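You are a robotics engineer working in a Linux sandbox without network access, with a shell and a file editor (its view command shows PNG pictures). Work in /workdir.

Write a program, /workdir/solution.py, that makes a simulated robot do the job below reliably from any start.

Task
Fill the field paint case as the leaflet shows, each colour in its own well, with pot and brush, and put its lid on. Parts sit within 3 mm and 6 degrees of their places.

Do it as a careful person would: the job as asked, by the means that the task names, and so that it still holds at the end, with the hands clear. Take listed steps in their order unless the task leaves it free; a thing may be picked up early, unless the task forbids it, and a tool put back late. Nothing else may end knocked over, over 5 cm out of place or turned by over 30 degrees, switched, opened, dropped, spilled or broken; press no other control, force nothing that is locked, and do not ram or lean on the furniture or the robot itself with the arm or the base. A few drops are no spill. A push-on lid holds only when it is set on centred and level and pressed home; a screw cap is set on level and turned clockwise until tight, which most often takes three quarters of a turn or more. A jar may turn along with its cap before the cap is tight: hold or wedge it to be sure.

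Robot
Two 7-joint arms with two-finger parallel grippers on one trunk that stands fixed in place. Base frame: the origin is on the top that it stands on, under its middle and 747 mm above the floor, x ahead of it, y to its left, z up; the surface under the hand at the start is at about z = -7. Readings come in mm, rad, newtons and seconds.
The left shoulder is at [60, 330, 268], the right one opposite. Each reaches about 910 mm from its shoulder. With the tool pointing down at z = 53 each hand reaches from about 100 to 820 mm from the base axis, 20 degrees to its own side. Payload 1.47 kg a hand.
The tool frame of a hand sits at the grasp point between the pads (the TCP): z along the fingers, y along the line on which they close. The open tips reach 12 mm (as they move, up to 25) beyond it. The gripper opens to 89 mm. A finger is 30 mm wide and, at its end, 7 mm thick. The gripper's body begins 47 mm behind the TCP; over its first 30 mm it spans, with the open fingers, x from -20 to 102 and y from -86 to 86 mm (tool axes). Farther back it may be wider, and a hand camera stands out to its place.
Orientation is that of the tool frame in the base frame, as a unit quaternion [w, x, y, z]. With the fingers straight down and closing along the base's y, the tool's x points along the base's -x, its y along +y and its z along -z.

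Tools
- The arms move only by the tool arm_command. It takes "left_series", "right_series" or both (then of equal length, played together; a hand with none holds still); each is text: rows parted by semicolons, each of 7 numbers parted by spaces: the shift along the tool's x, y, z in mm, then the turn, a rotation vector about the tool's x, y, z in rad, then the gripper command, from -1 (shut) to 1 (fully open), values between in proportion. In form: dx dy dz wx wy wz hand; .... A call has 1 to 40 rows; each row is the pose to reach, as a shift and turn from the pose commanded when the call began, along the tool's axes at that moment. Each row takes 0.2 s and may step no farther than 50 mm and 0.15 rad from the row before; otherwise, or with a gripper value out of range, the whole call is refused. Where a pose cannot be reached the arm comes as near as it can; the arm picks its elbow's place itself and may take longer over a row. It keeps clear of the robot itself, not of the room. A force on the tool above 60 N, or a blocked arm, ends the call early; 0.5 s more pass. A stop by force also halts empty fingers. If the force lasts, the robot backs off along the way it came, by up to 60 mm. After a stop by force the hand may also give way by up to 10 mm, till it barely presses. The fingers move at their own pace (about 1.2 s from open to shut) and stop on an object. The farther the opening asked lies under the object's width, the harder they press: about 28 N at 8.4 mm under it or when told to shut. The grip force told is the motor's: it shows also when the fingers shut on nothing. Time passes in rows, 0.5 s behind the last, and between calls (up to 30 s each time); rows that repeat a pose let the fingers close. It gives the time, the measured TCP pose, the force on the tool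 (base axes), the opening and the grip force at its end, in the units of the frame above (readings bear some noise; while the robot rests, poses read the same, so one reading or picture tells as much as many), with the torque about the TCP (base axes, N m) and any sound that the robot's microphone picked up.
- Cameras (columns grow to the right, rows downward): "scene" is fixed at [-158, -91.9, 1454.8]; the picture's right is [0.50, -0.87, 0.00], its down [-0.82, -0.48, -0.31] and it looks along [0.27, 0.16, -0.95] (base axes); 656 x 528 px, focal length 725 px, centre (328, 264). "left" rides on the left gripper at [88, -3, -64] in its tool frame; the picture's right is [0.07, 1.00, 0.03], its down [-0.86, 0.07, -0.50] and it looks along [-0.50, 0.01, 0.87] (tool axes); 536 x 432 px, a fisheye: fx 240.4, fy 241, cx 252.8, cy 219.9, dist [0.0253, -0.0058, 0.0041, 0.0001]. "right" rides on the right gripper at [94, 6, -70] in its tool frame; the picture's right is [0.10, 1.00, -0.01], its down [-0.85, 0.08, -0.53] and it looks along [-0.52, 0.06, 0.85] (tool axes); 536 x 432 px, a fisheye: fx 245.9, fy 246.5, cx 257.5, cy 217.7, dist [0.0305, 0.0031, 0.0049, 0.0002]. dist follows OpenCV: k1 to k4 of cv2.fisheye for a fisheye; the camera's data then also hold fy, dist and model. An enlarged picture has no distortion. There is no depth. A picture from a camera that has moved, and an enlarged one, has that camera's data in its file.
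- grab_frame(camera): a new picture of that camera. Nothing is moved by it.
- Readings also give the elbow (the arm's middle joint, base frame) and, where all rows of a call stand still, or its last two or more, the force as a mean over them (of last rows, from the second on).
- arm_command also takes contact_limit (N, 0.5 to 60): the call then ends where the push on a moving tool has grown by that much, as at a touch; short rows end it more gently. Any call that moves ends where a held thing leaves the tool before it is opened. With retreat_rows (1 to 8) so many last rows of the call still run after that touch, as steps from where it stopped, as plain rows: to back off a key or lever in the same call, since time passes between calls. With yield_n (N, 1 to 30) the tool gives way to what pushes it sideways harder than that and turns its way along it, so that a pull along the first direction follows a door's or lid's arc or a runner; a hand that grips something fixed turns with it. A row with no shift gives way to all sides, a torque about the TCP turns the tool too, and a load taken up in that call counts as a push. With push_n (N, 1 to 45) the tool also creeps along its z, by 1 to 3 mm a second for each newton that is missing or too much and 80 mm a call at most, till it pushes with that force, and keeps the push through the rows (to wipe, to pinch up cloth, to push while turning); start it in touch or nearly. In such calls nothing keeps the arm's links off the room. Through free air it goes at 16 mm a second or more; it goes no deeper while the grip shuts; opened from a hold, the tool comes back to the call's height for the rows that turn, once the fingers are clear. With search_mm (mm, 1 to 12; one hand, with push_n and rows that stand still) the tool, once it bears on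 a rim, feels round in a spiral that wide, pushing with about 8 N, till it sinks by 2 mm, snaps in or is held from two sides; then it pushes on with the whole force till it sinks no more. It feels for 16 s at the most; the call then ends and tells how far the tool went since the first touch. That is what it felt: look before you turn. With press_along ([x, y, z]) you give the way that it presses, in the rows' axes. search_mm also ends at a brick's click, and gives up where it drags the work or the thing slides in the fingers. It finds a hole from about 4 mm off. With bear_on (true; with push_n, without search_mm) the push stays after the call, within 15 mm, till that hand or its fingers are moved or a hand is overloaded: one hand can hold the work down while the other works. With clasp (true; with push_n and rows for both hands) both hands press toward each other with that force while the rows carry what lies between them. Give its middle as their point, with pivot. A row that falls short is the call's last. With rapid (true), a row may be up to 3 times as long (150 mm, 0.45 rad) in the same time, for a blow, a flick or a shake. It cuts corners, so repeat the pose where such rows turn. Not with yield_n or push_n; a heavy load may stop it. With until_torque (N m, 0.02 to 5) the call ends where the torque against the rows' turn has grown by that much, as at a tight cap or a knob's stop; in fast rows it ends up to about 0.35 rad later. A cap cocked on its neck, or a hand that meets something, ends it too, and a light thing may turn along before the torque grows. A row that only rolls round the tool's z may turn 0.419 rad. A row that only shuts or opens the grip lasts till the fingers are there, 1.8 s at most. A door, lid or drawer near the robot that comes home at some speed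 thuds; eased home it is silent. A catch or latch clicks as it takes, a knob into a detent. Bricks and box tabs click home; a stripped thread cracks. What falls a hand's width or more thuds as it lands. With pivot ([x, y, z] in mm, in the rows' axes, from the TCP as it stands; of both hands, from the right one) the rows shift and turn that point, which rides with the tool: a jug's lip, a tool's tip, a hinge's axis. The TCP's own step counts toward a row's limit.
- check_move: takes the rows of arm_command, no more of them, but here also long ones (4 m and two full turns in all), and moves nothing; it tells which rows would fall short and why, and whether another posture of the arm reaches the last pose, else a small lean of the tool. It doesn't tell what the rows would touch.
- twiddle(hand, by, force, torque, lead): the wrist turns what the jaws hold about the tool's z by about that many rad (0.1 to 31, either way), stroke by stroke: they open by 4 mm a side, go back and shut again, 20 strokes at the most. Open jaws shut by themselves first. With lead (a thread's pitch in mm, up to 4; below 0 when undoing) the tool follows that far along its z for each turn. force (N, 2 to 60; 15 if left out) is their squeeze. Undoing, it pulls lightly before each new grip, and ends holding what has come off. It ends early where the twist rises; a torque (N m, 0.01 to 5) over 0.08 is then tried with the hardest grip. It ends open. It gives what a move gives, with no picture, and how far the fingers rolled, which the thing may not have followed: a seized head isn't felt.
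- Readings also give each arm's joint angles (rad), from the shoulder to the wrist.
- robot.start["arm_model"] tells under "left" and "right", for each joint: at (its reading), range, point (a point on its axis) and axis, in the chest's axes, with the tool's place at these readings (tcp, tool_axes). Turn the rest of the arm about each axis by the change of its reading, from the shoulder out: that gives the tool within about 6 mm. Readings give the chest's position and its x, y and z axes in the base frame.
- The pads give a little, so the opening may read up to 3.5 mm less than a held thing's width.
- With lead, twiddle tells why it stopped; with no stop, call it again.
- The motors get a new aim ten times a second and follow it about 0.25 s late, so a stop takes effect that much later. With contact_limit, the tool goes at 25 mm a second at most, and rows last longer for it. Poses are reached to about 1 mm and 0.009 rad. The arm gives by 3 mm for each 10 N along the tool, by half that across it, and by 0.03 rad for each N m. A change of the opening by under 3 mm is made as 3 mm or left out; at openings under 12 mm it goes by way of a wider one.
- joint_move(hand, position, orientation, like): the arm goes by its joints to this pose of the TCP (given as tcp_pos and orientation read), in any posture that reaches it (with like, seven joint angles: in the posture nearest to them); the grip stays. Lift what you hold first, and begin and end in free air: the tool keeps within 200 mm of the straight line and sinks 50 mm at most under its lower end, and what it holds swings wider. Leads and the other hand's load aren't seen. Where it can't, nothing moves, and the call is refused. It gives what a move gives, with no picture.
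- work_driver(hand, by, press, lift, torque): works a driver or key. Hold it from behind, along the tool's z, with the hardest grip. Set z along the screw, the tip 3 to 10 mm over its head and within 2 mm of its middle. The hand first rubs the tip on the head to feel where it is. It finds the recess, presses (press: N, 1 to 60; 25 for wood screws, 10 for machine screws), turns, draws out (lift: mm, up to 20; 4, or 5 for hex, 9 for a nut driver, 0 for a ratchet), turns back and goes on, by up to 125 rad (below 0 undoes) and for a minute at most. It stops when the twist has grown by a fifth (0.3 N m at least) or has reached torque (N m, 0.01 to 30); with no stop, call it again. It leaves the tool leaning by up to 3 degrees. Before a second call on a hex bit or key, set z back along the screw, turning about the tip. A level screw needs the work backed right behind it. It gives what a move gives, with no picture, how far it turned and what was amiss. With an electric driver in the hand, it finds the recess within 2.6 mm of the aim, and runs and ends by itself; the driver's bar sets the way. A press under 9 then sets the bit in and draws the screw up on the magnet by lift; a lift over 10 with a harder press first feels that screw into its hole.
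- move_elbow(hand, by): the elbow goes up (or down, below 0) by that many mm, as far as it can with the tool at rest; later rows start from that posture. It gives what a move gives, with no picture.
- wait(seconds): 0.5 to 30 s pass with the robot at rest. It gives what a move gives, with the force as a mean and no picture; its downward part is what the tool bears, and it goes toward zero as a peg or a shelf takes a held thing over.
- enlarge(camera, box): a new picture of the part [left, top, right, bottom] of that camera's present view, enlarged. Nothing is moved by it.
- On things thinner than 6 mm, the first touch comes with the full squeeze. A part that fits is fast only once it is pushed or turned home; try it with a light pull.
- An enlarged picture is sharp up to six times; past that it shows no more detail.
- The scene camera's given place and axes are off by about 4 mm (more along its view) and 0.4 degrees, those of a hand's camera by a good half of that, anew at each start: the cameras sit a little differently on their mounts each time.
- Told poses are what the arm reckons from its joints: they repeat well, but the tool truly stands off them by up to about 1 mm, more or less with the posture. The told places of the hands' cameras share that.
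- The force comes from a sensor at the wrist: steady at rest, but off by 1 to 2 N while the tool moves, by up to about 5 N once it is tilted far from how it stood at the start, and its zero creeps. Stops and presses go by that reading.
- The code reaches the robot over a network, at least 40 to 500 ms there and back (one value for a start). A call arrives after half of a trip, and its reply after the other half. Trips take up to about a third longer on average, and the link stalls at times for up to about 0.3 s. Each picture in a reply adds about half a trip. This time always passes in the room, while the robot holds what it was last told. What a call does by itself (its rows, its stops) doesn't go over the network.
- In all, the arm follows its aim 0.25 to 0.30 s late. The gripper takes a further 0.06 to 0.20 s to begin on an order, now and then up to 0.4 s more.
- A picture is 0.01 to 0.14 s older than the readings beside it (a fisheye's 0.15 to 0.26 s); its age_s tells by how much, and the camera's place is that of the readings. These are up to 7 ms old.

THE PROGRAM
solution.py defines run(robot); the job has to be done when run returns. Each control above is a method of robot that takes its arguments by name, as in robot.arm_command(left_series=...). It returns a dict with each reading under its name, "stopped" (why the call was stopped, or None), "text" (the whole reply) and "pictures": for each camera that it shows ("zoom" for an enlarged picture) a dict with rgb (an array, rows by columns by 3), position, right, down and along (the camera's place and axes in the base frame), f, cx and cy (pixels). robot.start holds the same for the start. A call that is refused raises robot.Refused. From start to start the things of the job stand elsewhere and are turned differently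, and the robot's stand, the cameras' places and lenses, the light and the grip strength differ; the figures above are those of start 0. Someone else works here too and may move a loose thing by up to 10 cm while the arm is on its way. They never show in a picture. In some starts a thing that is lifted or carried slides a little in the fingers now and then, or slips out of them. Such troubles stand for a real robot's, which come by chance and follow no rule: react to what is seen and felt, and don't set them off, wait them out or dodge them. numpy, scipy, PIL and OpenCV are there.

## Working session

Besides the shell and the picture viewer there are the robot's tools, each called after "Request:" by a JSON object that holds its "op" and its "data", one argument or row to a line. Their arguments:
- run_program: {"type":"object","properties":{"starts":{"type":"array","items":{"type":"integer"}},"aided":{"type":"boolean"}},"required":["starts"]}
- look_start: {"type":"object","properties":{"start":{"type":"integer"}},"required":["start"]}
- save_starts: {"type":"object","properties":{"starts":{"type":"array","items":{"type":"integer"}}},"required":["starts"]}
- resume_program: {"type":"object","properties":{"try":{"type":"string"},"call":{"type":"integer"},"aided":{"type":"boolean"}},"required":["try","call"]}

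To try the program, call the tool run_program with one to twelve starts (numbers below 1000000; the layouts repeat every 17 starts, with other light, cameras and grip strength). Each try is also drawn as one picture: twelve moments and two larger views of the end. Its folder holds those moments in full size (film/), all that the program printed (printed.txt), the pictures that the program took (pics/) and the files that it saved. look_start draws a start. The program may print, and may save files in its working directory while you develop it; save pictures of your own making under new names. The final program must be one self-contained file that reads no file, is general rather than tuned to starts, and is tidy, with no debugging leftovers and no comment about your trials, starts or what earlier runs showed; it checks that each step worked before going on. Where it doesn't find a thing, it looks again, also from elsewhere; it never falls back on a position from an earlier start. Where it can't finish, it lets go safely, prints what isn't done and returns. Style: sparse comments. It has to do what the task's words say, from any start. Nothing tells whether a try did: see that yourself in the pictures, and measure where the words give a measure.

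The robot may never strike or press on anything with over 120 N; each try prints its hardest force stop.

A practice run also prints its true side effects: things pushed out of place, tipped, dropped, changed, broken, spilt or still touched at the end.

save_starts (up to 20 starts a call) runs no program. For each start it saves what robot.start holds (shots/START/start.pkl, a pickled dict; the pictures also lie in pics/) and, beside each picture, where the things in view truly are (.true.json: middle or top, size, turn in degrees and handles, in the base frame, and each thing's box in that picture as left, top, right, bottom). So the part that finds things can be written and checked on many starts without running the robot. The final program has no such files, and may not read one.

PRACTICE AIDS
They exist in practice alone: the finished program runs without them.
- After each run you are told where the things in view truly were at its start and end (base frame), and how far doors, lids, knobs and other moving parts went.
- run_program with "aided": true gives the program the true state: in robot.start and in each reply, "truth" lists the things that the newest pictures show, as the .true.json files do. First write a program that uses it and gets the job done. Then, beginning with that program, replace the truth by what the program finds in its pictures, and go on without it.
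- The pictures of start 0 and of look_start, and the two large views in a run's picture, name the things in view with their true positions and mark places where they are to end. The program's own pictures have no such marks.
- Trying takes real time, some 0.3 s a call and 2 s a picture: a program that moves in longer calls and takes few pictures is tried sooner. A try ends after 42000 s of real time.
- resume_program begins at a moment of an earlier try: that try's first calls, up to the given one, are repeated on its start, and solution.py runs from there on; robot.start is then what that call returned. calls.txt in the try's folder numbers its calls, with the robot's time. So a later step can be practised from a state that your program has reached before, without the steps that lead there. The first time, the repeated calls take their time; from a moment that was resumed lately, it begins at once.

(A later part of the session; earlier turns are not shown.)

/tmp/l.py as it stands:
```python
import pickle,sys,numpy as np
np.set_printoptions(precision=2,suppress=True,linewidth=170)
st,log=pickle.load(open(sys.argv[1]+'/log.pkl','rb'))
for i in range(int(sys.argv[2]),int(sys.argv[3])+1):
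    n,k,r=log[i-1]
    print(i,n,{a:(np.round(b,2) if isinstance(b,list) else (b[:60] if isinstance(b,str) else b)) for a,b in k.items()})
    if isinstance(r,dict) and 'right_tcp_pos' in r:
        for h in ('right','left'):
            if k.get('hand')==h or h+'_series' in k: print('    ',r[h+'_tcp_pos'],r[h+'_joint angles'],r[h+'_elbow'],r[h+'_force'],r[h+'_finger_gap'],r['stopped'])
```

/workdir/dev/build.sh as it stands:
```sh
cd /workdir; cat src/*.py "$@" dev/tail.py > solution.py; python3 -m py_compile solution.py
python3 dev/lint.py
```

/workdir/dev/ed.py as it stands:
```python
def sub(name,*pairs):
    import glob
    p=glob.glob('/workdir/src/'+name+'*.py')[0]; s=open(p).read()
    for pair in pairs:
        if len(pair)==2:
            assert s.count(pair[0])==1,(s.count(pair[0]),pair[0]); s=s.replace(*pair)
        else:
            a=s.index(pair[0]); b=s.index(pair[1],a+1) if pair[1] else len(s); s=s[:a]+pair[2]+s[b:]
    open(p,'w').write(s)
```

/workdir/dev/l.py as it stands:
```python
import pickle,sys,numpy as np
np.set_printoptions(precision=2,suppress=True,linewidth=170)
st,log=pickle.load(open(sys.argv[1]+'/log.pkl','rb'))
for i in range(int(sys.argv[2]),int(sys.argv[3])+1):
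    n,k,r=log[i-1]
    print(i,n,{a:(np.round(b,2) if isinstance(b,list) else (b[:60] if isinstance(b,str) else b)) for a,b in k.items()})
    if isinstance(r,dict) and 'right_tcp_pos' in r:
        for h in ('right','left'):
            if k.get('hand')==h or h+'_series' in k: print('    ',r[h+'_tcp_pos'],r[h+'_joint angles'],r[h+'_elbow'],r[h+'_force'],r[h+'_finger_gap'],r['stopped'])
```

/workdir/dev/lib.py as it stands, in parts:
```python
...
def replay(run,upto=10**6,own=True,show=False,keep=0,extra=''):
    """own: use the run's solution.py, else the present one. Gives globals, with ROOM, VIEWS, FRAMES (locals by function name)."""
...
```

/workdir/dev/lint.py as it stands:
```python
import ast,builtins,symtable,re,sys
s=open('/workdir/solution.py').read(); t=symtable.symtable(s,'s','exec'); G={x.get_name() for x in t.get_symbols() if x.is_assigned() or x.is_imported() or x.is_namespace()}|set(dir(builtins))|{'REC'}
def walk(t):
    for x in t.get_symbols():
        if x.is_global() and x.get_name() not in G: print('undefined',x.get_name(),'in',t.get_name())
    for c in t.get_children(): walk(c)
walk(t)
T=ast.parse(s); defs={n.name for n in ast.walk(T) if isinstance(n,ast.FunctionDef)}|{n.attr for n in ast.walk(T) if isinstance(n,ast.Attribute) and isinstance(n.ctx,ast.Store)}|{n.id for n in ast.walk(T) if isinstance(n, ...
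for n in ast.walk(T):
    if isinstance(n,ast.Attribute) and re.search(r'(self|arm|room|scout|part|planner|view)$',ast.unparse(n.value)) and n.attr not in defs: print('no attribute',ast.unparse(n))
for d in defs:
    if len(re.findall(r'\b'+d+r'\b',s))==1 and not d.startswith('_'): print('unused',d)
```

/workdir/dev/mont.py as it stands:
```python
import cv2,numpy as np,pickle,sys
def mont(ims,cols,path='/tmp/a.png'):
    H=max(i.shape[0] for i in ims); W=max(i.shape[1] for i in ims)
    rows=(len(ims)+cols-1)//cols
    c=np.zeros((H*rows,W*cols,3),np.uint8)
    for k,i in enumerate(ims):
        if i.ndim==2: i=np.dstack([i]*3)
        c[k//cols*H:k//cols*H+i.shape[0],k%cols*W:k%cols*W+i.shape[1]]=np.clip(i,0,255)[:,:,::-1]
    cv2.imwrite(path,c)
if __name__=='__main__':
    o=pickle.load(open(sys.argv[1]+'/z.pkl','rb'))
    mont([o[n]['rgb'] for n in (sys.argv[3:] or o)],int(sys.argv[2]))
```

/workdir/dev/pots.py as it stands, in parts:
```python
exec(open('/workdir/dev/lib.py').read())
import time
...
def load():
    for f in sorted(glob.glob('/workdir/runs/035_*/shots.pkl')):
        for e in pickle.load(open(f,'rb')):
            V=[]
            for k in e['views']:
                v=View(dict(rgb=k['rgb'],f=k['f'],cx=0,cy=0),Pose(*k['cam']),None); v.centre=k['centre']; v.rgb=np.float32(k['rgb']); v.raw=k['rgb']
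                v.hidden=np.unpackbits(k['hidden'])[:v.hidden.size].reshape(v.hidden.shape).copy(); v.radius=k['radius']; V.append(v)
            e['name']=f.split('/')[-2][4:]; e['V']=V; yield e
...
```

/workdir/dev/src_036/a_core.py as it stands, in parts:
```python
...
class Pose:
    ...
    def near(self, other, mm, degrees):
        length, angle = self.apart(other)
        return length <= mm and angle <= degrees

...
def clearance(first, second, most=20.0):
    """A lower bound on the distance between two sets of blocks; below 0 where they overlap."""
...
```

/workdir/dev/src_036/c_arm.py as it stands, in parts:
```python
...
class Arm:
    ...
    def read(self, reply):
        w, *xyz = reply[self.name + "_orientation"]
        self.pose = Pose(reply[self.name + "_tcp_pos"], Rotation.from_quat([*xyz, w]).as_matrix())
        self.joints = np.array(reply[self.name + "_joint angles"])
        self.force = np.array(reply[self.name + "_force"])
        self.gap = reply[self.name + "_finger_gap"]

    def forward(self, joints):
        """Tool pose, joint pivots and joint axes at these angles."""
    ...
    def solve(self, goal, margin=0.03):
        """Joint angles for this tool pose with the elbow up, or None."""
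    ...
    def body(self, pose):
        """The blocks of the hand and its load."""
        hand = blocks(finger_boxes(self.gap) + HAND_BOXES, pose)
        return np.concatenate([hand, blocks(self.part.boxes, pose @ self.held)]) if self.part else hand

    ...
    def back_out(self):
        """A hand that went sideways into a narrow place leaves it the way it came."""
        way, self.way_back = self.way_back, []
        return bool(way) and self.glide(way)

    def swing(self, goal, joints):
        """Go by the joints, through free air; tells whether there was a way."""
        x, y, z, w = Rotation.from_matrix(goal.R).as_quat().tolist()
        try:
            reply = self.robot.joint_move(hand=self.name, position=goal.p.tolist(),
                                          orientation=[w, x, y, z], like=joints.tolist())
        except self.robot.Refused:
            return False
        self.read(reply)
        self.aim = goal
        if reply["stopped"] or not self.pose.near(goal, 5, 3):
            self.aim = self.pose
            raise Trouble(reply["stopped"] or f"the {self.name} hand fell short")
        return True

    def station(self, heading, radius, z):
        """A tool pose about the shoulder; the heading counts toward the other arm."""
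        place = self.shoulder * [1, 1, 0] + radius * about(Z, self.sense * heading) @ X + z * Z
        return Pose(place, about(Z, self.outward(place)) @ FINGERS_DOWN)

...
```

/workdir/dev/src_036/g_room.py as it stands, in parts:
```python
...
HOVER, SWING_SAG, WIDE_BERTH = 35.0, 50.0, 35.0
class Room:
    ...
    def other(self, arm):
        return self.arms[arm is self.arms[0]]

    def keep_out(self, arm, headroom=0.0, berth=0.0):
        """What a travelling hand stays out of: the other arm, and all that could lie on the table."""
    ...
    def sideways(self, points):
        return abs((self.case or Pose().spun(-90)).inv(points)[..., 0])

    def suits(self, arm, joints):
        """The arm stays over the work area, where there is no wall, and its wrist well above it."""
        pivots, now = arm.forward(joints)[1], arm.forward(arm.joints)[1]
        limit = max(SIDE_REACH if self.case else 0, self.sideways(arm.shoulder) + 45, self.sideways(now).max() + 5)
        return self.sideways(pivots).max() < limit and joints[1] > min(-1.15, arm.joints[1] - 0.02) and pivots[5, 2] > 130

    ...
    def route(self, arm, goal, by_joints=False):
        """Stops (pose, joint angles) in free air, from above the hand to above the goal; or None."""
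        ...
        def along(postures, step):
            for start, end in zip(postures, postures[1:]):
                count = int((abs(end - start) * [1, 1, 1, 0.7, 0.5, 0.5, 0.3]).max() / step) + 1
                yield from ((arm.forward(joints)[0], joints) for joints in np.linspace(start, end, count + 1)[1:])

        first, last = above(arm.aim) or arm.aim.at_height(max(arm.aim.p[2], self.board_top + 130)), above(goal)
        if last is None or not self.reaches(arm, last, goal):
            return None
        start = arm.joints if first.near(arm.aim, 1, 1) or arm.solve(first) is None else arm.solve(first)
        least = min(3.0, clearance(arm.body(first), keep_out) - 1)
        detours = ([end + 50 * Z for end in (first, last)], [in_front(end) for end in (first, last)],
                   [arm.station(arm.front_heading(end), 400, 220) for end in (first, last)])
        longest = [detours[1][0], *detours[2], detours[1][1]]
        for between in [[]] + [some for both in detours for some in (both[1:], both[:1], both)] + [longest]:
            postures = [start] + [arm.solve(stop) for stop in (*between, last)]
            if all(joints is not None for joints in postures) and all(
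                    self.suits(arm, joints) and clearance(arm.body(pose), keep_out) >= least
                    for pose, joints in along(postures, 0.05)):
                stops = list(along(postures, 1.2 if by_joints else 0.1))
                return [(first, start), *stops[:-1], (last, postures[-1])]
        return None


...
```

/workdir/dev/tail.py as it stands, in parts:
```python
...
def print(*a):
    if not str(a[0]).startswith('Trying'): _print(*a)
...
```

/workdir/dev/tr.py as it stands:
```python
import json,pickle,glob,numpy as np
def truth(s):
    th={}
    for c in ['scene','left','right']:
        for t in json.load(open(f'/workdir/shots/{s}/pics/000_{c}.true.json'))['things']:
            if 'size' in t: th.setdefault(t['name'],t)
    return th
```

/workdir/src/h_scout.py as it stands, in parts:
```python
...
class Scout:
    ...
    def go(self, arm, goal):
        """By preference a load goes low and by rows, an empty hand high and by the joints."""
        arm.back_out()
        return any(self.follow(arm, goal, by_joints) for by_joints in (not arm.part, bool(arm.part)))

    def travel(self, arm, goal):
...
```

```bash
cd /workdir; python3 dev/l.py runs/038_start12 655 673 | cut -c1-330; cat > /tmp/t3.py <<'E'
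exec(open('/workdir/dev/lib.py').read())
G=replay('runs/038_start12',684,own=True,keep=684)
room=G['ROOM']; arm=room.arms[0]
print(arm.aim.p,arm.aim.yaw,arm.aim.tilt,arm.joints,arm.solve(arm.aim), room.other(arm).aim.p, room.other(arm).parked)
outward = np.clip(560 - room.sideways(arm.shoulder), -20, 300)
goal = arm.station(-np.degrees(np.arcsin(outward / 330)), 330, 240)
print(goal.p, arm.solve(goal))
for bj in (True,False):
    ko=room.keep_out(arm, SWING_SAG if bj else 0.0, WIDE_BERTH)
    print(bj, clearance(arm.body(arm.aim),ko), room.route(arm,goal,bj))
    for st in (arm.joints, arm.solve(arm.aim)):
        print([(room.suits(arm,j), round(clearance(arm.body(arm.forward(j)[0]),ko))) for j in np.linspace(st,arm.solve(goal),12)])
E
python3 /tmp/t3.py 2>&1 | cut -c1-350 | tail -12
```

```text
655 arm_command {'left_series': '0.00000 -0.00000 -6.00000 0.00000 0.00000 0.00000 -1.00000;0'}
     [275.6, -226.3, 65.6] [1.154, 0.611, 0.056, 1.676, -0.042, 0.857, -0.37] [142.9, 136.1, 477.9] [-0.5, -0.2, -0.5] 31.6 None
656 check_move {'left_series': '-192.00702 13.35500 -4.73037 0.00003 0.00002 -0.20564 -1.000'}
657 check_move {'left_series': '0.00000 -0.00000 -10.00000 0.00000 0.00000 0.00000 -1.00000;'}
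658 arm_command {'left_series': '0.00000 -0.00000 -10.00000 0.00000 0.00000 0.00000 -0.99998;'}
     [268.7, -34.3, 69.8] [1.026, 0.112, 0.024, 2.421, -0.009, 0.609, -0.337] [103.1, 256.9, 552.9] [-0.2, -0.3, 0.0] 41.5 None
659 arm_command {'left_series': '0.00000 0.00000 0.00000 0.00000 0.00000 0.00000 -1.00000'}
     [268.5, -34.6, 69.6] [1.028, 0.113, 0.024, 2.419, -0.009, 0.611, -0.337] [102.9, 255.8, 552.9] [-0.3, -0.2, -0.2] 0.0 None
660 arm_command {'left_series': '0.00000 0.00000 0.00000 0.00000 0.00000 0.00000 -1.00000;0.0'}
     [268.5, -34.6, 69.6] [1.028, 0.113, 0.024, 2.419, -0.009, 0.611, -0.337] [102.9, 255.8, 552.9] [-0.3, -0.3, -0.2] 0.0 None
661 check_move {'left_series': '0.00047 -0.00072 -25.00000 0.00000 0.00000 0.00000 -1.00000;'}
662 arm_command {'left_series': '0.00047 -0.00072 -25.00000 0.00000 0.00000 0.00000 -1.00000;'}
     [267.6, -34.4, 120.0] [1.019, -0.003, 0.033, 2.384, -0.003, 0.764, -0.34] [85.0, 285.0, 561.1] [-0.6, 0.2, -0.2] 0.0 None
663 joint_move {'hand': 'left', 'position': array([424.77, 220.52, 186.03]), 'orientation': array([-0.  ,  0.97, -0.23,  0.  ]), 'like': array([ 0.29, -0.25,  0.  ,  2.43, -0.  ,  0.96, -0.17])}
     [425.0, 221.4, 186.2] [0.286, -0.248, 0.002, 2.428, 0.005, 0.96, -0.176] [40.0, 336.1, 565.0] [-0.5, -0.2, -0.4] 0.0 None
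664 joint_move {'hand': 'left', 'position': array([354.41, 478.98, 240.  ]), 'orientation': array([0.  , 0.97, 0.23, 0.  ]), 'like': array([-0.47, -0.49,  0.  ,  2.47, -0.  ,  1.16,  0.  ])}
     [355.2, 478.5, 240.0] [-0.45, -0.487, -0.014, 2.466, -0.005, 1.162, 0.005] [-22.0, 290.9, 552.0] [-0.4, -0.1, -0.3] 0.0 None
665 check_move {'right_series': '-493.59609 -287.08818 -23.80666 0.18330 0.10497 -2.09518 0.2'}
666 check_move {'right_series': '-481.03355 -309.02357 -23.80666 0.25167 0.03223 -2.87665 0.2'}
667 check_move {'right_series': '-516.95225 -326.89172 -25.50129 -0.00000 0.00000 -2.10144 0.'}
668 check_move {'right_series': '-517.98981 -280.46056 -23.80666 0.11483 0.14856 -1.31250 0.2'}
669 check_move {'right_series': '-2.92675 -17.07395 8.25207 -0.01507 -0.03108 -0.04847 0.2486'}
670 arm_command {'right_series': '0.00000 0.00000 0.00000 0.00000 0.00000 0.00000 0.24868;-2.9'}
     [252.0, -54.8, 296.4] [-0.78, 0.949, 2.321, 2.274, -0.806, 1.714, 1.611] [241.8, -454.9, 468.0] [-0.3, 0.0, -0.2] 55.8 None
671 arm_command {'right_series': '-11.67606 -13.21864 -21.07984 0.09304 0.00164 -0.03184 0.248'}
     [235.0, -42.0, 263.9] [-0.78, 1.028, 2.293, 2.403, -0.867, 1.588, 1.653] [252.9, -466.2, 449.0] [0.0, -0.1, 0.1] 55.8 None
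672 arm_command {'right_series': '0.00000 0.00000 0.00000 0.00000 0.00000 0.00000 1.00000'}
     [234.8, -42.3, 263.8] [-0.784, 1.031, 2.297, 2.407, -0.869, 1.587, 1.655] [253.0, -467.1, 448.0] [-0.4, -0.1, 0.0] 88.4 None
673 enlarge {'camera': 'right', 'box': array([151,  71, 355, 282])}
Trying again: the right hand cannot get at the pan 4
Trying again: forced drop of pan 10
Trying again: the right arm cannot make room
end
[251.88 -75.76 129.67] -126.27676152108623 165.00000000000014 [-0.62  1.24  1.83  2.39 -0.97  1.67  0.85] [ 0.93 -0.16  0.    2.48 -0.    1.08 -0.01] [354.41 478.98 240.  ] True
[ 197.48 -630.1   240.  ] [-1.14 -0.49  0.    2.47 -0.    1.16  0.  ]
True 20.0 None
[(np.True_, 20), (np.True_, -10), (np.True_, -49), (np.True_, -83), (np.True_, -99), (np.True_, -98), (np.True_, -81), (np.True_, -48), (np.True_, -3), (np.True_, 20), (np.True_, 20), (np.True_, 20)]
[(np.True_, 20), (np.True_, 20), (np.True_, 20), (np.True_, 20), (np.True_, 20), (np.True_, 20), (np.True_, 20), (np.True_, 20), (np.True_, 20), (np.True_, 20), (np.True_, 20), (np.True_, 20)]
False 20.0 None
[(np.True_, 20), (np.True_, 20), (np.True_, 1), (np.True_, -33), (np.True_, -49), (np.True_, -48), (np.True_, -31), (np.True_, -41), (np.True_, -1), (np.True_, 20), (np.True_, 20), (np.True_, 20)]
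[(np.True_, 20), (np.True_, 20), (np.True_, 20), (np.True_, 20), (np.True_, 20), (np.True_, 20), (np.True_, 20), (np.True_, 20), (np.True_, 20), (np.True_, 20), (np.True_, 20), (np.True_, 20)]
```

```bash
cd /workdir; cat > /tmp/t4.py <<'E'
import pickle,glob,numpy as np,sys
for run in sorted(glob.glob('runs/02[567]_*')+glob.glob('runs/03[1378]_*')):
    try: st,log=pickle.load(open(run+'/log.pkl','rb'))
    except Exception as e: continue
    out=[]
    for a in ('right','left'):
        J=np.array([l[2][a+'_joint angles'] for l in log if not isinstance(l[2],str) and a+'_joint angles' in l[2]])
        E=np.array([l[2][a+'_elbow'] for l in log if not isinstance(l[2],str) and a+'_elbow' in l[2]])
        sw=np.abs(np.sin(J[:,1])*np.sin(J[:,2]))
        out.append('%s j3 %.2f swivel %.2f'%(a,abs(J[:,2]).max(),sw.max()))
    if max(float(o.split()[2]) for o in out)>0.9: print(run,*out)
st,log=pickle.load(open('runs/038_start12/log.pkl','rb'))
last=None
for i,l in enumerate(log[:672]):
    if isinstance(l[2],str) or 'right_joint angles' not in l[2]: continue
    j=np.array(l[2]['right_joint angles'])
    if i>380 and (last is None or abs(j-last).max()>0.25): print(i+1,l[0],np.round(l[2]['right_tcp_pos']),j,np.round(l[2]['right_elbow'])); last=j
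E
python3 /tmp/t4.py | cut -c1-200 | tail -50
```

```text
runs/025_start17 right j3 0.29 swivel 0.15 left j3 1.07 swivel 0.29
runs/025_start18 right j3 0.23 swivel 0.15 left j3 1.40 swivel 0.98
runs/026_start29 right j3 1.58 swivel 0.66 left j3 0.39 swivel 0.19
runs/026_start32 right j3 1.50 swivel 0.67 left j3 0.88 swivel 0.34
runs/026_start34 right j3 0.51 swivel 0.13 left j3 1.36 swivel 0.34
runs/027_start24 right j3 1.09 swivel 0.59 left j3 0.52 swivel 0.12
runs/027_start36 right j3 0.68 swivel 0.33 left j3 0.91 swivel 0.44
runs/031_start40 right j3 0.55 swivel 0.16 left j3 1.01 swivel 0.66
runs/031_start43 right j3 1.31 swivel 0.70 left j3 0.48 swivel 0.26
runs/033_start7 right j3 0.65 swivel 0.29 left j3 1.66 swivel 0.74
runs/037_start12 right j3 0.93 swivel 0.17 left j3 0.40 swivel 0.23
runs/037_start3 right j3 1.29 swivel 0.83 left j3 0.84 swivel 0.47
runs/037_start8 right j3 1.01 swivel 0.56 left j3 0.48 swivel 0.22
runs/038_start12 right j3 2.32 swivel 0.92 left j3 0.37 swivel 0.09
383 arm_command [ 239. -621.  271.] [-2.496  1.208  2.189  2.206 -0.915  1.908  1.03 ] [-124. -523.  401.]
670 arm_command [252. -55. 296.] [-0.78   0.949  2.321  2.274 -0.806  1.714  1.611] [ 242. -455.  468.]
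```

```bash
cd /workdir; cat > /tmp/t4.py <<'E'
import pickle,glob,numpy as np,sys
st,log=pickle.load(open('runs/038_start12/log.pkl','rb'))
last=None
for i,l in enumerate(log[:400]):
    if isinstance(l[2],str):
        if i>200: print(i+1,l[0],l[1].get('hand'),'REFUSED',l[2][:150])
        continue
    if 'right_joint angles' not in l[2]: continue
    j=np.array(l[2]['right_joint angles'])
    if i>200 and (last is None or abs(j-last).max()>0.2): print(i+1,l[0],np.round(l[2]['right_tcp_pos']),j,np.round(l[2]['right_elbow'])); last=j
E
python3 /tmp/t4.py | cut -c1-200 | tail -50; grep -n "TROUBLE\|grip pan" runs/038_start12/notes.txt | head -12 | cut -c1-140
```

```text
203 arm_command [ 374. -219.  129.] [ 0.328 -0.106  0.012  2.431  0.     1.079 -0.012] [  80. -323.  565.]
205 joint_move [ 385. -203.  115.] [ 0.394 -0.115  0.044  2.501 -0.15   0.909 -0.646] [  76. -321.  565.]
211 arm_command [ 382. -209.   41.] [ 0.375  0.056  0.033  2.585 -0.201  0.642 -0.602] [ 123. -303.  558.]
218 arm_command [ 438. -118.   69.] [ 0.138  0.417  0.012  2.124  0.855  1.197 -2.548] [ 225. -306.  515.]
227 joint_move [ 437. -108.  182.] [ 0.515 -0.031  0.134  2.224 -0.307  1.    -1.293] [  94. -303.  563.]
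231 joint_move [ 426. -457.  194.] [-0.311 -0.215  0.059  2.372 -0.178  1.019 -0.616] [  50. -324.  565.]
232 joint_move [ 199. -630.  240.] [-1.107 -0.485 -0.026  2.463 -0.012  1.166  0.012] [  18. -250.  552.]
275 joint_move [ 271. -441.  176.] [-0.438 -0.634 -0.01   2.726 -0.049  1.216 -0.087] [ -59. -275.  535.]
276 joint_move [ 204. -314.  114.] [ 0.232 -0.768  0.003  2.981 -0.082  1.271 -0.192] [-101. -368.  515.]
278 arm_command [ 205. -314.   54.] [ 0.22  -0.539  0.005  3.065 -0.098  0.96  -0.169] [ -43. -353.  546.]
290 arm_command [ 328. -353.   76.] [ 0.031 -0.122 -0.117  2.634 -0.019  0.977  0.017] [  76. -336.  565.]
299 joint_move [ 318. -346.  124.] [-0.246 -0.583 -0.005  2.887  0.332  0.906  1.19 ] [ -54. -302.  542.]
306 joint_move [ 321. -352.  115.] [-0.073 -0.574 -0.014  2.909 -0.007  0.808  0.   ] [ -55. -322.  542.]
308 arm_command [ 321. -352.   65.] [-0.072 -0.393 -0.016  2.965 -0.005  0.569  0.   ] [  -3. -326.  559.]
317 arm_command [305.  28.  70.] [ 0.565  0.164  0.4    2.367 -0.101  0.63  -0.707] [ 130. -262.  549.]
322 arm_command [305.  24.  44.] [ 0.529  0.171  0.407  2.524 -0.058  0.319 -0.763] [ 134. -263.  549.]
323 arm_command [306.  26.  35.] [ 0.583  0.251  0.367  2.386 -0.15   0.527 -0.672] [ 150. -248.  540.]
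332 arm_command [306.  26. 110.] [ 0.548  0.061  0.414  2.346 -0.016  0.742 -0.766] [ 105. -278.  558.]
333 joint_move [ 447. -362.  183.] [-0.07  -0.216 -0.016  2.403  0.007  0.956 -0.394] [  49. -330.  565.]
334 joint_move [ 198. -631.  240.] [-1.107 -0.483 -0.028  2.463 -0.016  1.164  0.019] [  18. -250.  552.]
373 joint_move [ 503. -291.  202.] [ 0.047 -0.066  0.017  2.199  0.066  0.993  0.941] [  93. -328.  564.]
374 joint_move [208. 195. 116.] [1.246 0.349 0.014 1.939 0.148 0.813 1.862] [ 107. -188.  525.]
376 arm_command [169. 265.  67.] [ 0.464  1.14   1.26   1.632 -1.075  1.155  2.639] [ 282. -163.  376.]
381 arm_command [208. 195. 116.] [ 0.154  1.031  1.421  1.869 -1.014  1.185  2.592] [ 304. -240.  412.]
383 arm_command [ 239. -621.  271.] [-2.496  1.208  2.189  2.206 -0.915  1.908  1.03 ] [-124. -523.  401.]
384 arm_command [ 198. -630.  240.] [-2.669  1.417  2.196  2.351 -0.998  1.878  0.962] [-174. -498.  343.]
67:#170 t169 grip pan 1 right 9.94 31.44 8.00 [   0.     0.   -23.4   -0.    -0.  -180. ]
71:#185 t189 TROUBLE forced drop of pan 1
77:#202 t200 grip pan 1 right 6.23 31.44 8.00 [  19.3    0.    -3.4  115.7    0.  -137.9]
83:#234 t238 grip pan 1 left 10.85 31.44 8.00 [  0.    0.  -23.4   0.    0.    0. ]
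97:#272 t283 grip pan 2 right 13.82 31.44 8.00 [  9.1   0.  -24.9   0.  -20.    0. ]
103:#303 t316 grip pan 2 right 8.56 31.44 8.00 [  0.    0.  -23.4   0.    0.    0. ]
113:#336 t358 grip pan 3 left 40.66 31.44 2.00 [  5.    0.  -23.4   0.    0.    0. ]
124:#370 t399 grip pan 4 right 35.74 31.44 8.00 [  -1.1   -0.   -25.1  -11.    -0.  -179.7]
127:#378 t411 TROUBLE the right hand cannot get at the pan 4
130:#390 t432 grip pan 4 left 13.59 31.44 8.00 [  -9.1   -0.   -24.9  -31.3   -0.  -177.3]
136:#420 t464 grip pan 4 left 8.53 31.44 8.00 [   0.     0.   -23.4   -0.    -0.  -180. ]
146:#449 t496 grip pan 5 left 12.01 31.44 8.00 [   0.     0.   -23.4   -0.    -0.  -180. ]
```

```bash
cd /workdir; cat > solution.py <<'E'
import numpy as np
def run(robot):
    def show(r): print(r.get('t'), r['stopped'], r['right_tcp_pos'], r['right_joint angles'], r['right_elbow'], r['text'][:200].replace('\n',' | '))
    show(robot.start)
    for by in (400,300,200,150,150,150):
        try: show(robot.move_elbow(hand='right',by=by))
        except robot.Refused as e: print('refused',by,e)
E
sed -n 683,686p runs/038_start12/calls.txt | cut -c1-100
```

```text
683 763.8 s arm_command
684 764.0 s enlarge
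685 766.0 s arm_command
686 766.1 s check_move
```

Request:
{"op": "resume_program", "data": {
  "try": "038_start12",
  "call": 381,
  "aided": true
}}

```text
start 12: the program ran to its end; ended at 422 s after 6 calls; force stops 0; side effects: none; picture: runs/039_start12/film.png
truly, at the start (base frame, mm): large yellow paint pan middle [304.0, -396.0, 7.0], turned -125.0 degrees; large orange paint pan middle [187.0, -324.0, -4.0], turned -153.0 degrees; large red paint pan middle [319.0, 166.0, 7.0], turned -106.0 degrees; large pink paint pan middle [166.0, 269.0, 7.0], turned 140.0 degrees; large purple paint pan middle [257.0, -340.0, 7.0], turned 121.0 degrees; large blue paint pan middle [104.0, 58.0, -4.0], turned -11.0 degrees; large teal paint pan middle [273.0, -280.0, 7.0], turned 44.0 degrees; large green paint pan middle [173.0, 198.0, 7.0], turned 1.0 degrees; large beige paint pan middle [168.0, -146.0, -4.0], turned -175.0 degrees; large brown paint pan middle [275.0, -225.0, 7.0], turned 88.0 degrees; large grey paint pan middle [255.0, 137.0, 7.0], turned 66.0 degrees; large black paint pan middle [294.0, 255.0, 7.0], turned 47.0 degrees; steel water pot middle [389.0, 177.0, 11.0], turned 98.0 degrees; red travel brush middle [388.0, 75.0, 12.0], turned -80.0 degrees; paint case lid middle [439.0, -308.0, 15.0], turned 110.0 degrees; paint work board middle [347.0, -69.0, 1.0], turned -80.0 degrees
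truly, at the end (base frame, mm): large yellow paint pan middle [302.0, 53.0, 11.0], turned -80.0 degrees; large orange paint pan middle [307.0, 27.0, 11.0], turned -81.0 degrees; large red paint pan middle [311.0, 2.0, 11.0], turned 99.0 degrees; large pink paint pan middle [166.0, 269.0, 7.0], turned 140.0 degrees; large purple paint pan middle [257.0, -340.0, 7.0], turned 121.0 degrees; large blue paint pan middle [104.0, 58.0, -4.0], turned -11.0 degrees; large teal paint pan middle [273.0, -280.0, 7.0], turned 44.0 degrees; large green paint pan middle [173.0, 198.0, 7.0], turned 1.0 degrees; large beige paint pan middle [168.0, -146.0, -4.0], turned -175.0 degrees; large brown paint pan middle [275.0, -225.0, 7.0], turned 88.0 degrees; large grey paint pan middle [255.0, 137.0, 7.0], turned 66.0 degrees; large black paint pan middle [294.0, 255.0, 7.0], turned 47.0 degrees; steel water pot middle [389.0, 177.0, 11.0], turned 98.0 degrees; red travel brush middle [388.0, 75.0, 12.0], turned -80.0 degrees; paint case lid middle [439.0, -308.0, 15.0], turned 110.0 degrees; teal t-shirt middle [270.0, 527.0, 21.0], its own corners (two of the hem, then the upper outer ends) [[190.0, 534.0, -8.0], [265.0, 497.0, -5.0], [273.0, 441.0, -8.0], [201.0, 605.0, -8.0]], the middle of its top edge [372.0, 520.0, 0.0], 18% lying open
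415.2 None [208.3, 195.0, 116.4] [0.154, 1.031, 1.421, 1.869, -1.014, 1.185, 2.592] [304.1, -240.1, 412.0] t: 415.2 | left_tcp_pos: [354.1, 478.9, 239.9] | left_orientation: [0.0, 0.972, 0.234, 0.0] | left_force: [-0.1, -0.2, -0.2] | left_wrist_torque: [0.03, -0.03, 0.01] | left_finger_gap: 55.8 | left_grip_force: 0.1
416.9 None [208.7, 195.6, 116.6] [0.651, 0.433, 0.665, 1.936, -0.201, 0.819, 2.1] [168.0, -207.0, 516.9] t: 416.9 | left_tcp_pos: [354.0, 479.1, 239.9] | left_orientation: [0.0, 0.972, 0.234, 0.0] | left_force: [-0.1, -0.2, -0.1] | left_wrist_torque: [0.03, -0.03, 0.01] | left_finger_gap: 55.8 | left_grip_force: 0.0
418.0 None [208.5, 195.4, 116.0] [0.845, 0.384, 0.45, 1.941, -0.068, 0.806, 2.009] [145.1, -199.8, 522.1] t: 418.0 | left_tcp_pos: [354.0, 479.2, 239.9] | left_orientation: [0.0, 0.972, 0.234, 0.0] | left_force: [0.0, -0.2, -0.2] | left_wrist_torque: [0.03, -0.02, 0.01] | left_finger_gap: 55.8 | left_grip_force: 0.0 | 
419.0 None [208.4, 195.4, 116.0] [0.843, 0.384, 0.452, 1.941, -0.07, 0.805, 2.011] [145.1, -199.8, 522.1] t: 419.0 | left_tcp_pos: [354.0, 479.1, 239.9] | left_orientation: [0.0, 0.972, 0.234, 0.0] | left_force: [0.0, 0.0, -0.2] | left_wrist_torque: [0.01, -0.02, 0.01] | left_finger_gap: 55.8 | left_grip_force: 0.2 | l
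419.9 None [208.4, 195.4, 116.0] [0.843, 0.384, 0.452, 1.941, -0.07, 0.805, 2.011] [145.1, -199.8, 522.1] t: 419.9 | left_tcp_pos: [354.0, 479.1, 239.9] | left_orientation: [0.0, 0.972, 0.234, 0.0] | left_force: [-0.1, -0.2, -0.1] | left_wrist_torque: [0.03, -0.03, 0.02] | left_finger_gap: 55.8 | left_grip_force: 0.1
420.9 None [208.4, 195.4, 116.0] [0.843, 0.384, 0.452, 1.941, -0.07, 0.805, 2.011] [145.1, -199.8, 522.1] t: 420.9 | left_tcp_pos: [354.0, 479.1, 239.9] | left_orientation: [0.0, 0.972, 0.234, 0.0] | left_force: [0.0, -0.1, -0.2] | left_wrist_torque: [0.02, -0.02, 0.01] | left_finger_gap: 55.8 | left_grip_force: 0.0 | 
421.9 None [208.4, 195.4, 116.0] [0.843, 0.384, 0.452, 1.941, -0.07, 0.805, 2.011] [145.1, -199.8, 522.1] t: 421.9 | left_tcp_pos: [354.0, 479.1, 239.9] | left_orientation: [0.0, 0.972, 0.234, 0.0] | left_force: [-0.1, -0.2, -0.2] | left_wrist_torque: [0.03, -0.03, 0.01] | left_finger_gap: 55.8 | left_grip_force: 0.0
```

```bash
cd /workdir; python3 - <<'E'
exec(open('/workdir/dev/ed.py').read())
sub('c',("""    def swing(self, goal, joints):""","""    def raise_elbow(self):
        \"\"\"Rows may leave the elbow swung out, but ways are planned with the elbow up.\"\"\"
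        for _ in range(2):
            if abs(np.sin(self.joints[1]) * np.sin(self.joints[2])) > 0.45:
                with suppress(self.robot.Refused):
                    self.read(self.robot.move_elbow(hand=self.name, by=300))

    def swing(self, goal, joints):"""))
sub('h',("""        arm.back_out()
        return any(""","""        arm.back_out()
        arm.raise_elbow()
        return any("""))
sub('g',("""        start = arm.joints if first.near(arm.aim, 1, 1) or arm.solve(first) is None else arm.solve(first)
""","""        risen, usual = first.near(arm.aim, 1, 1), arm.solve(first)
        starts = [arm.joints] if risen or usual is None else []
        if not (risen and by_joints):
            starts.append(usual)
"""),
("""        longest = [detours[1][0], *detours[2], detours[1][1]]
        for between in [[]] + [some for both in detours for some in (both[1:], both[:1], both)] + [longest]:
""","""        ways = [[]] + [some for both in detours for some in (both[1:], both[:1], both)]
        ways.append([detours[1][0], *detours[2], detours[1][1]])
        for start, between in itertools.product(starts, ways):
"""))
E
sh dev/build.sh; cp -r src dev/src_040
```

```text
(no output)
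```

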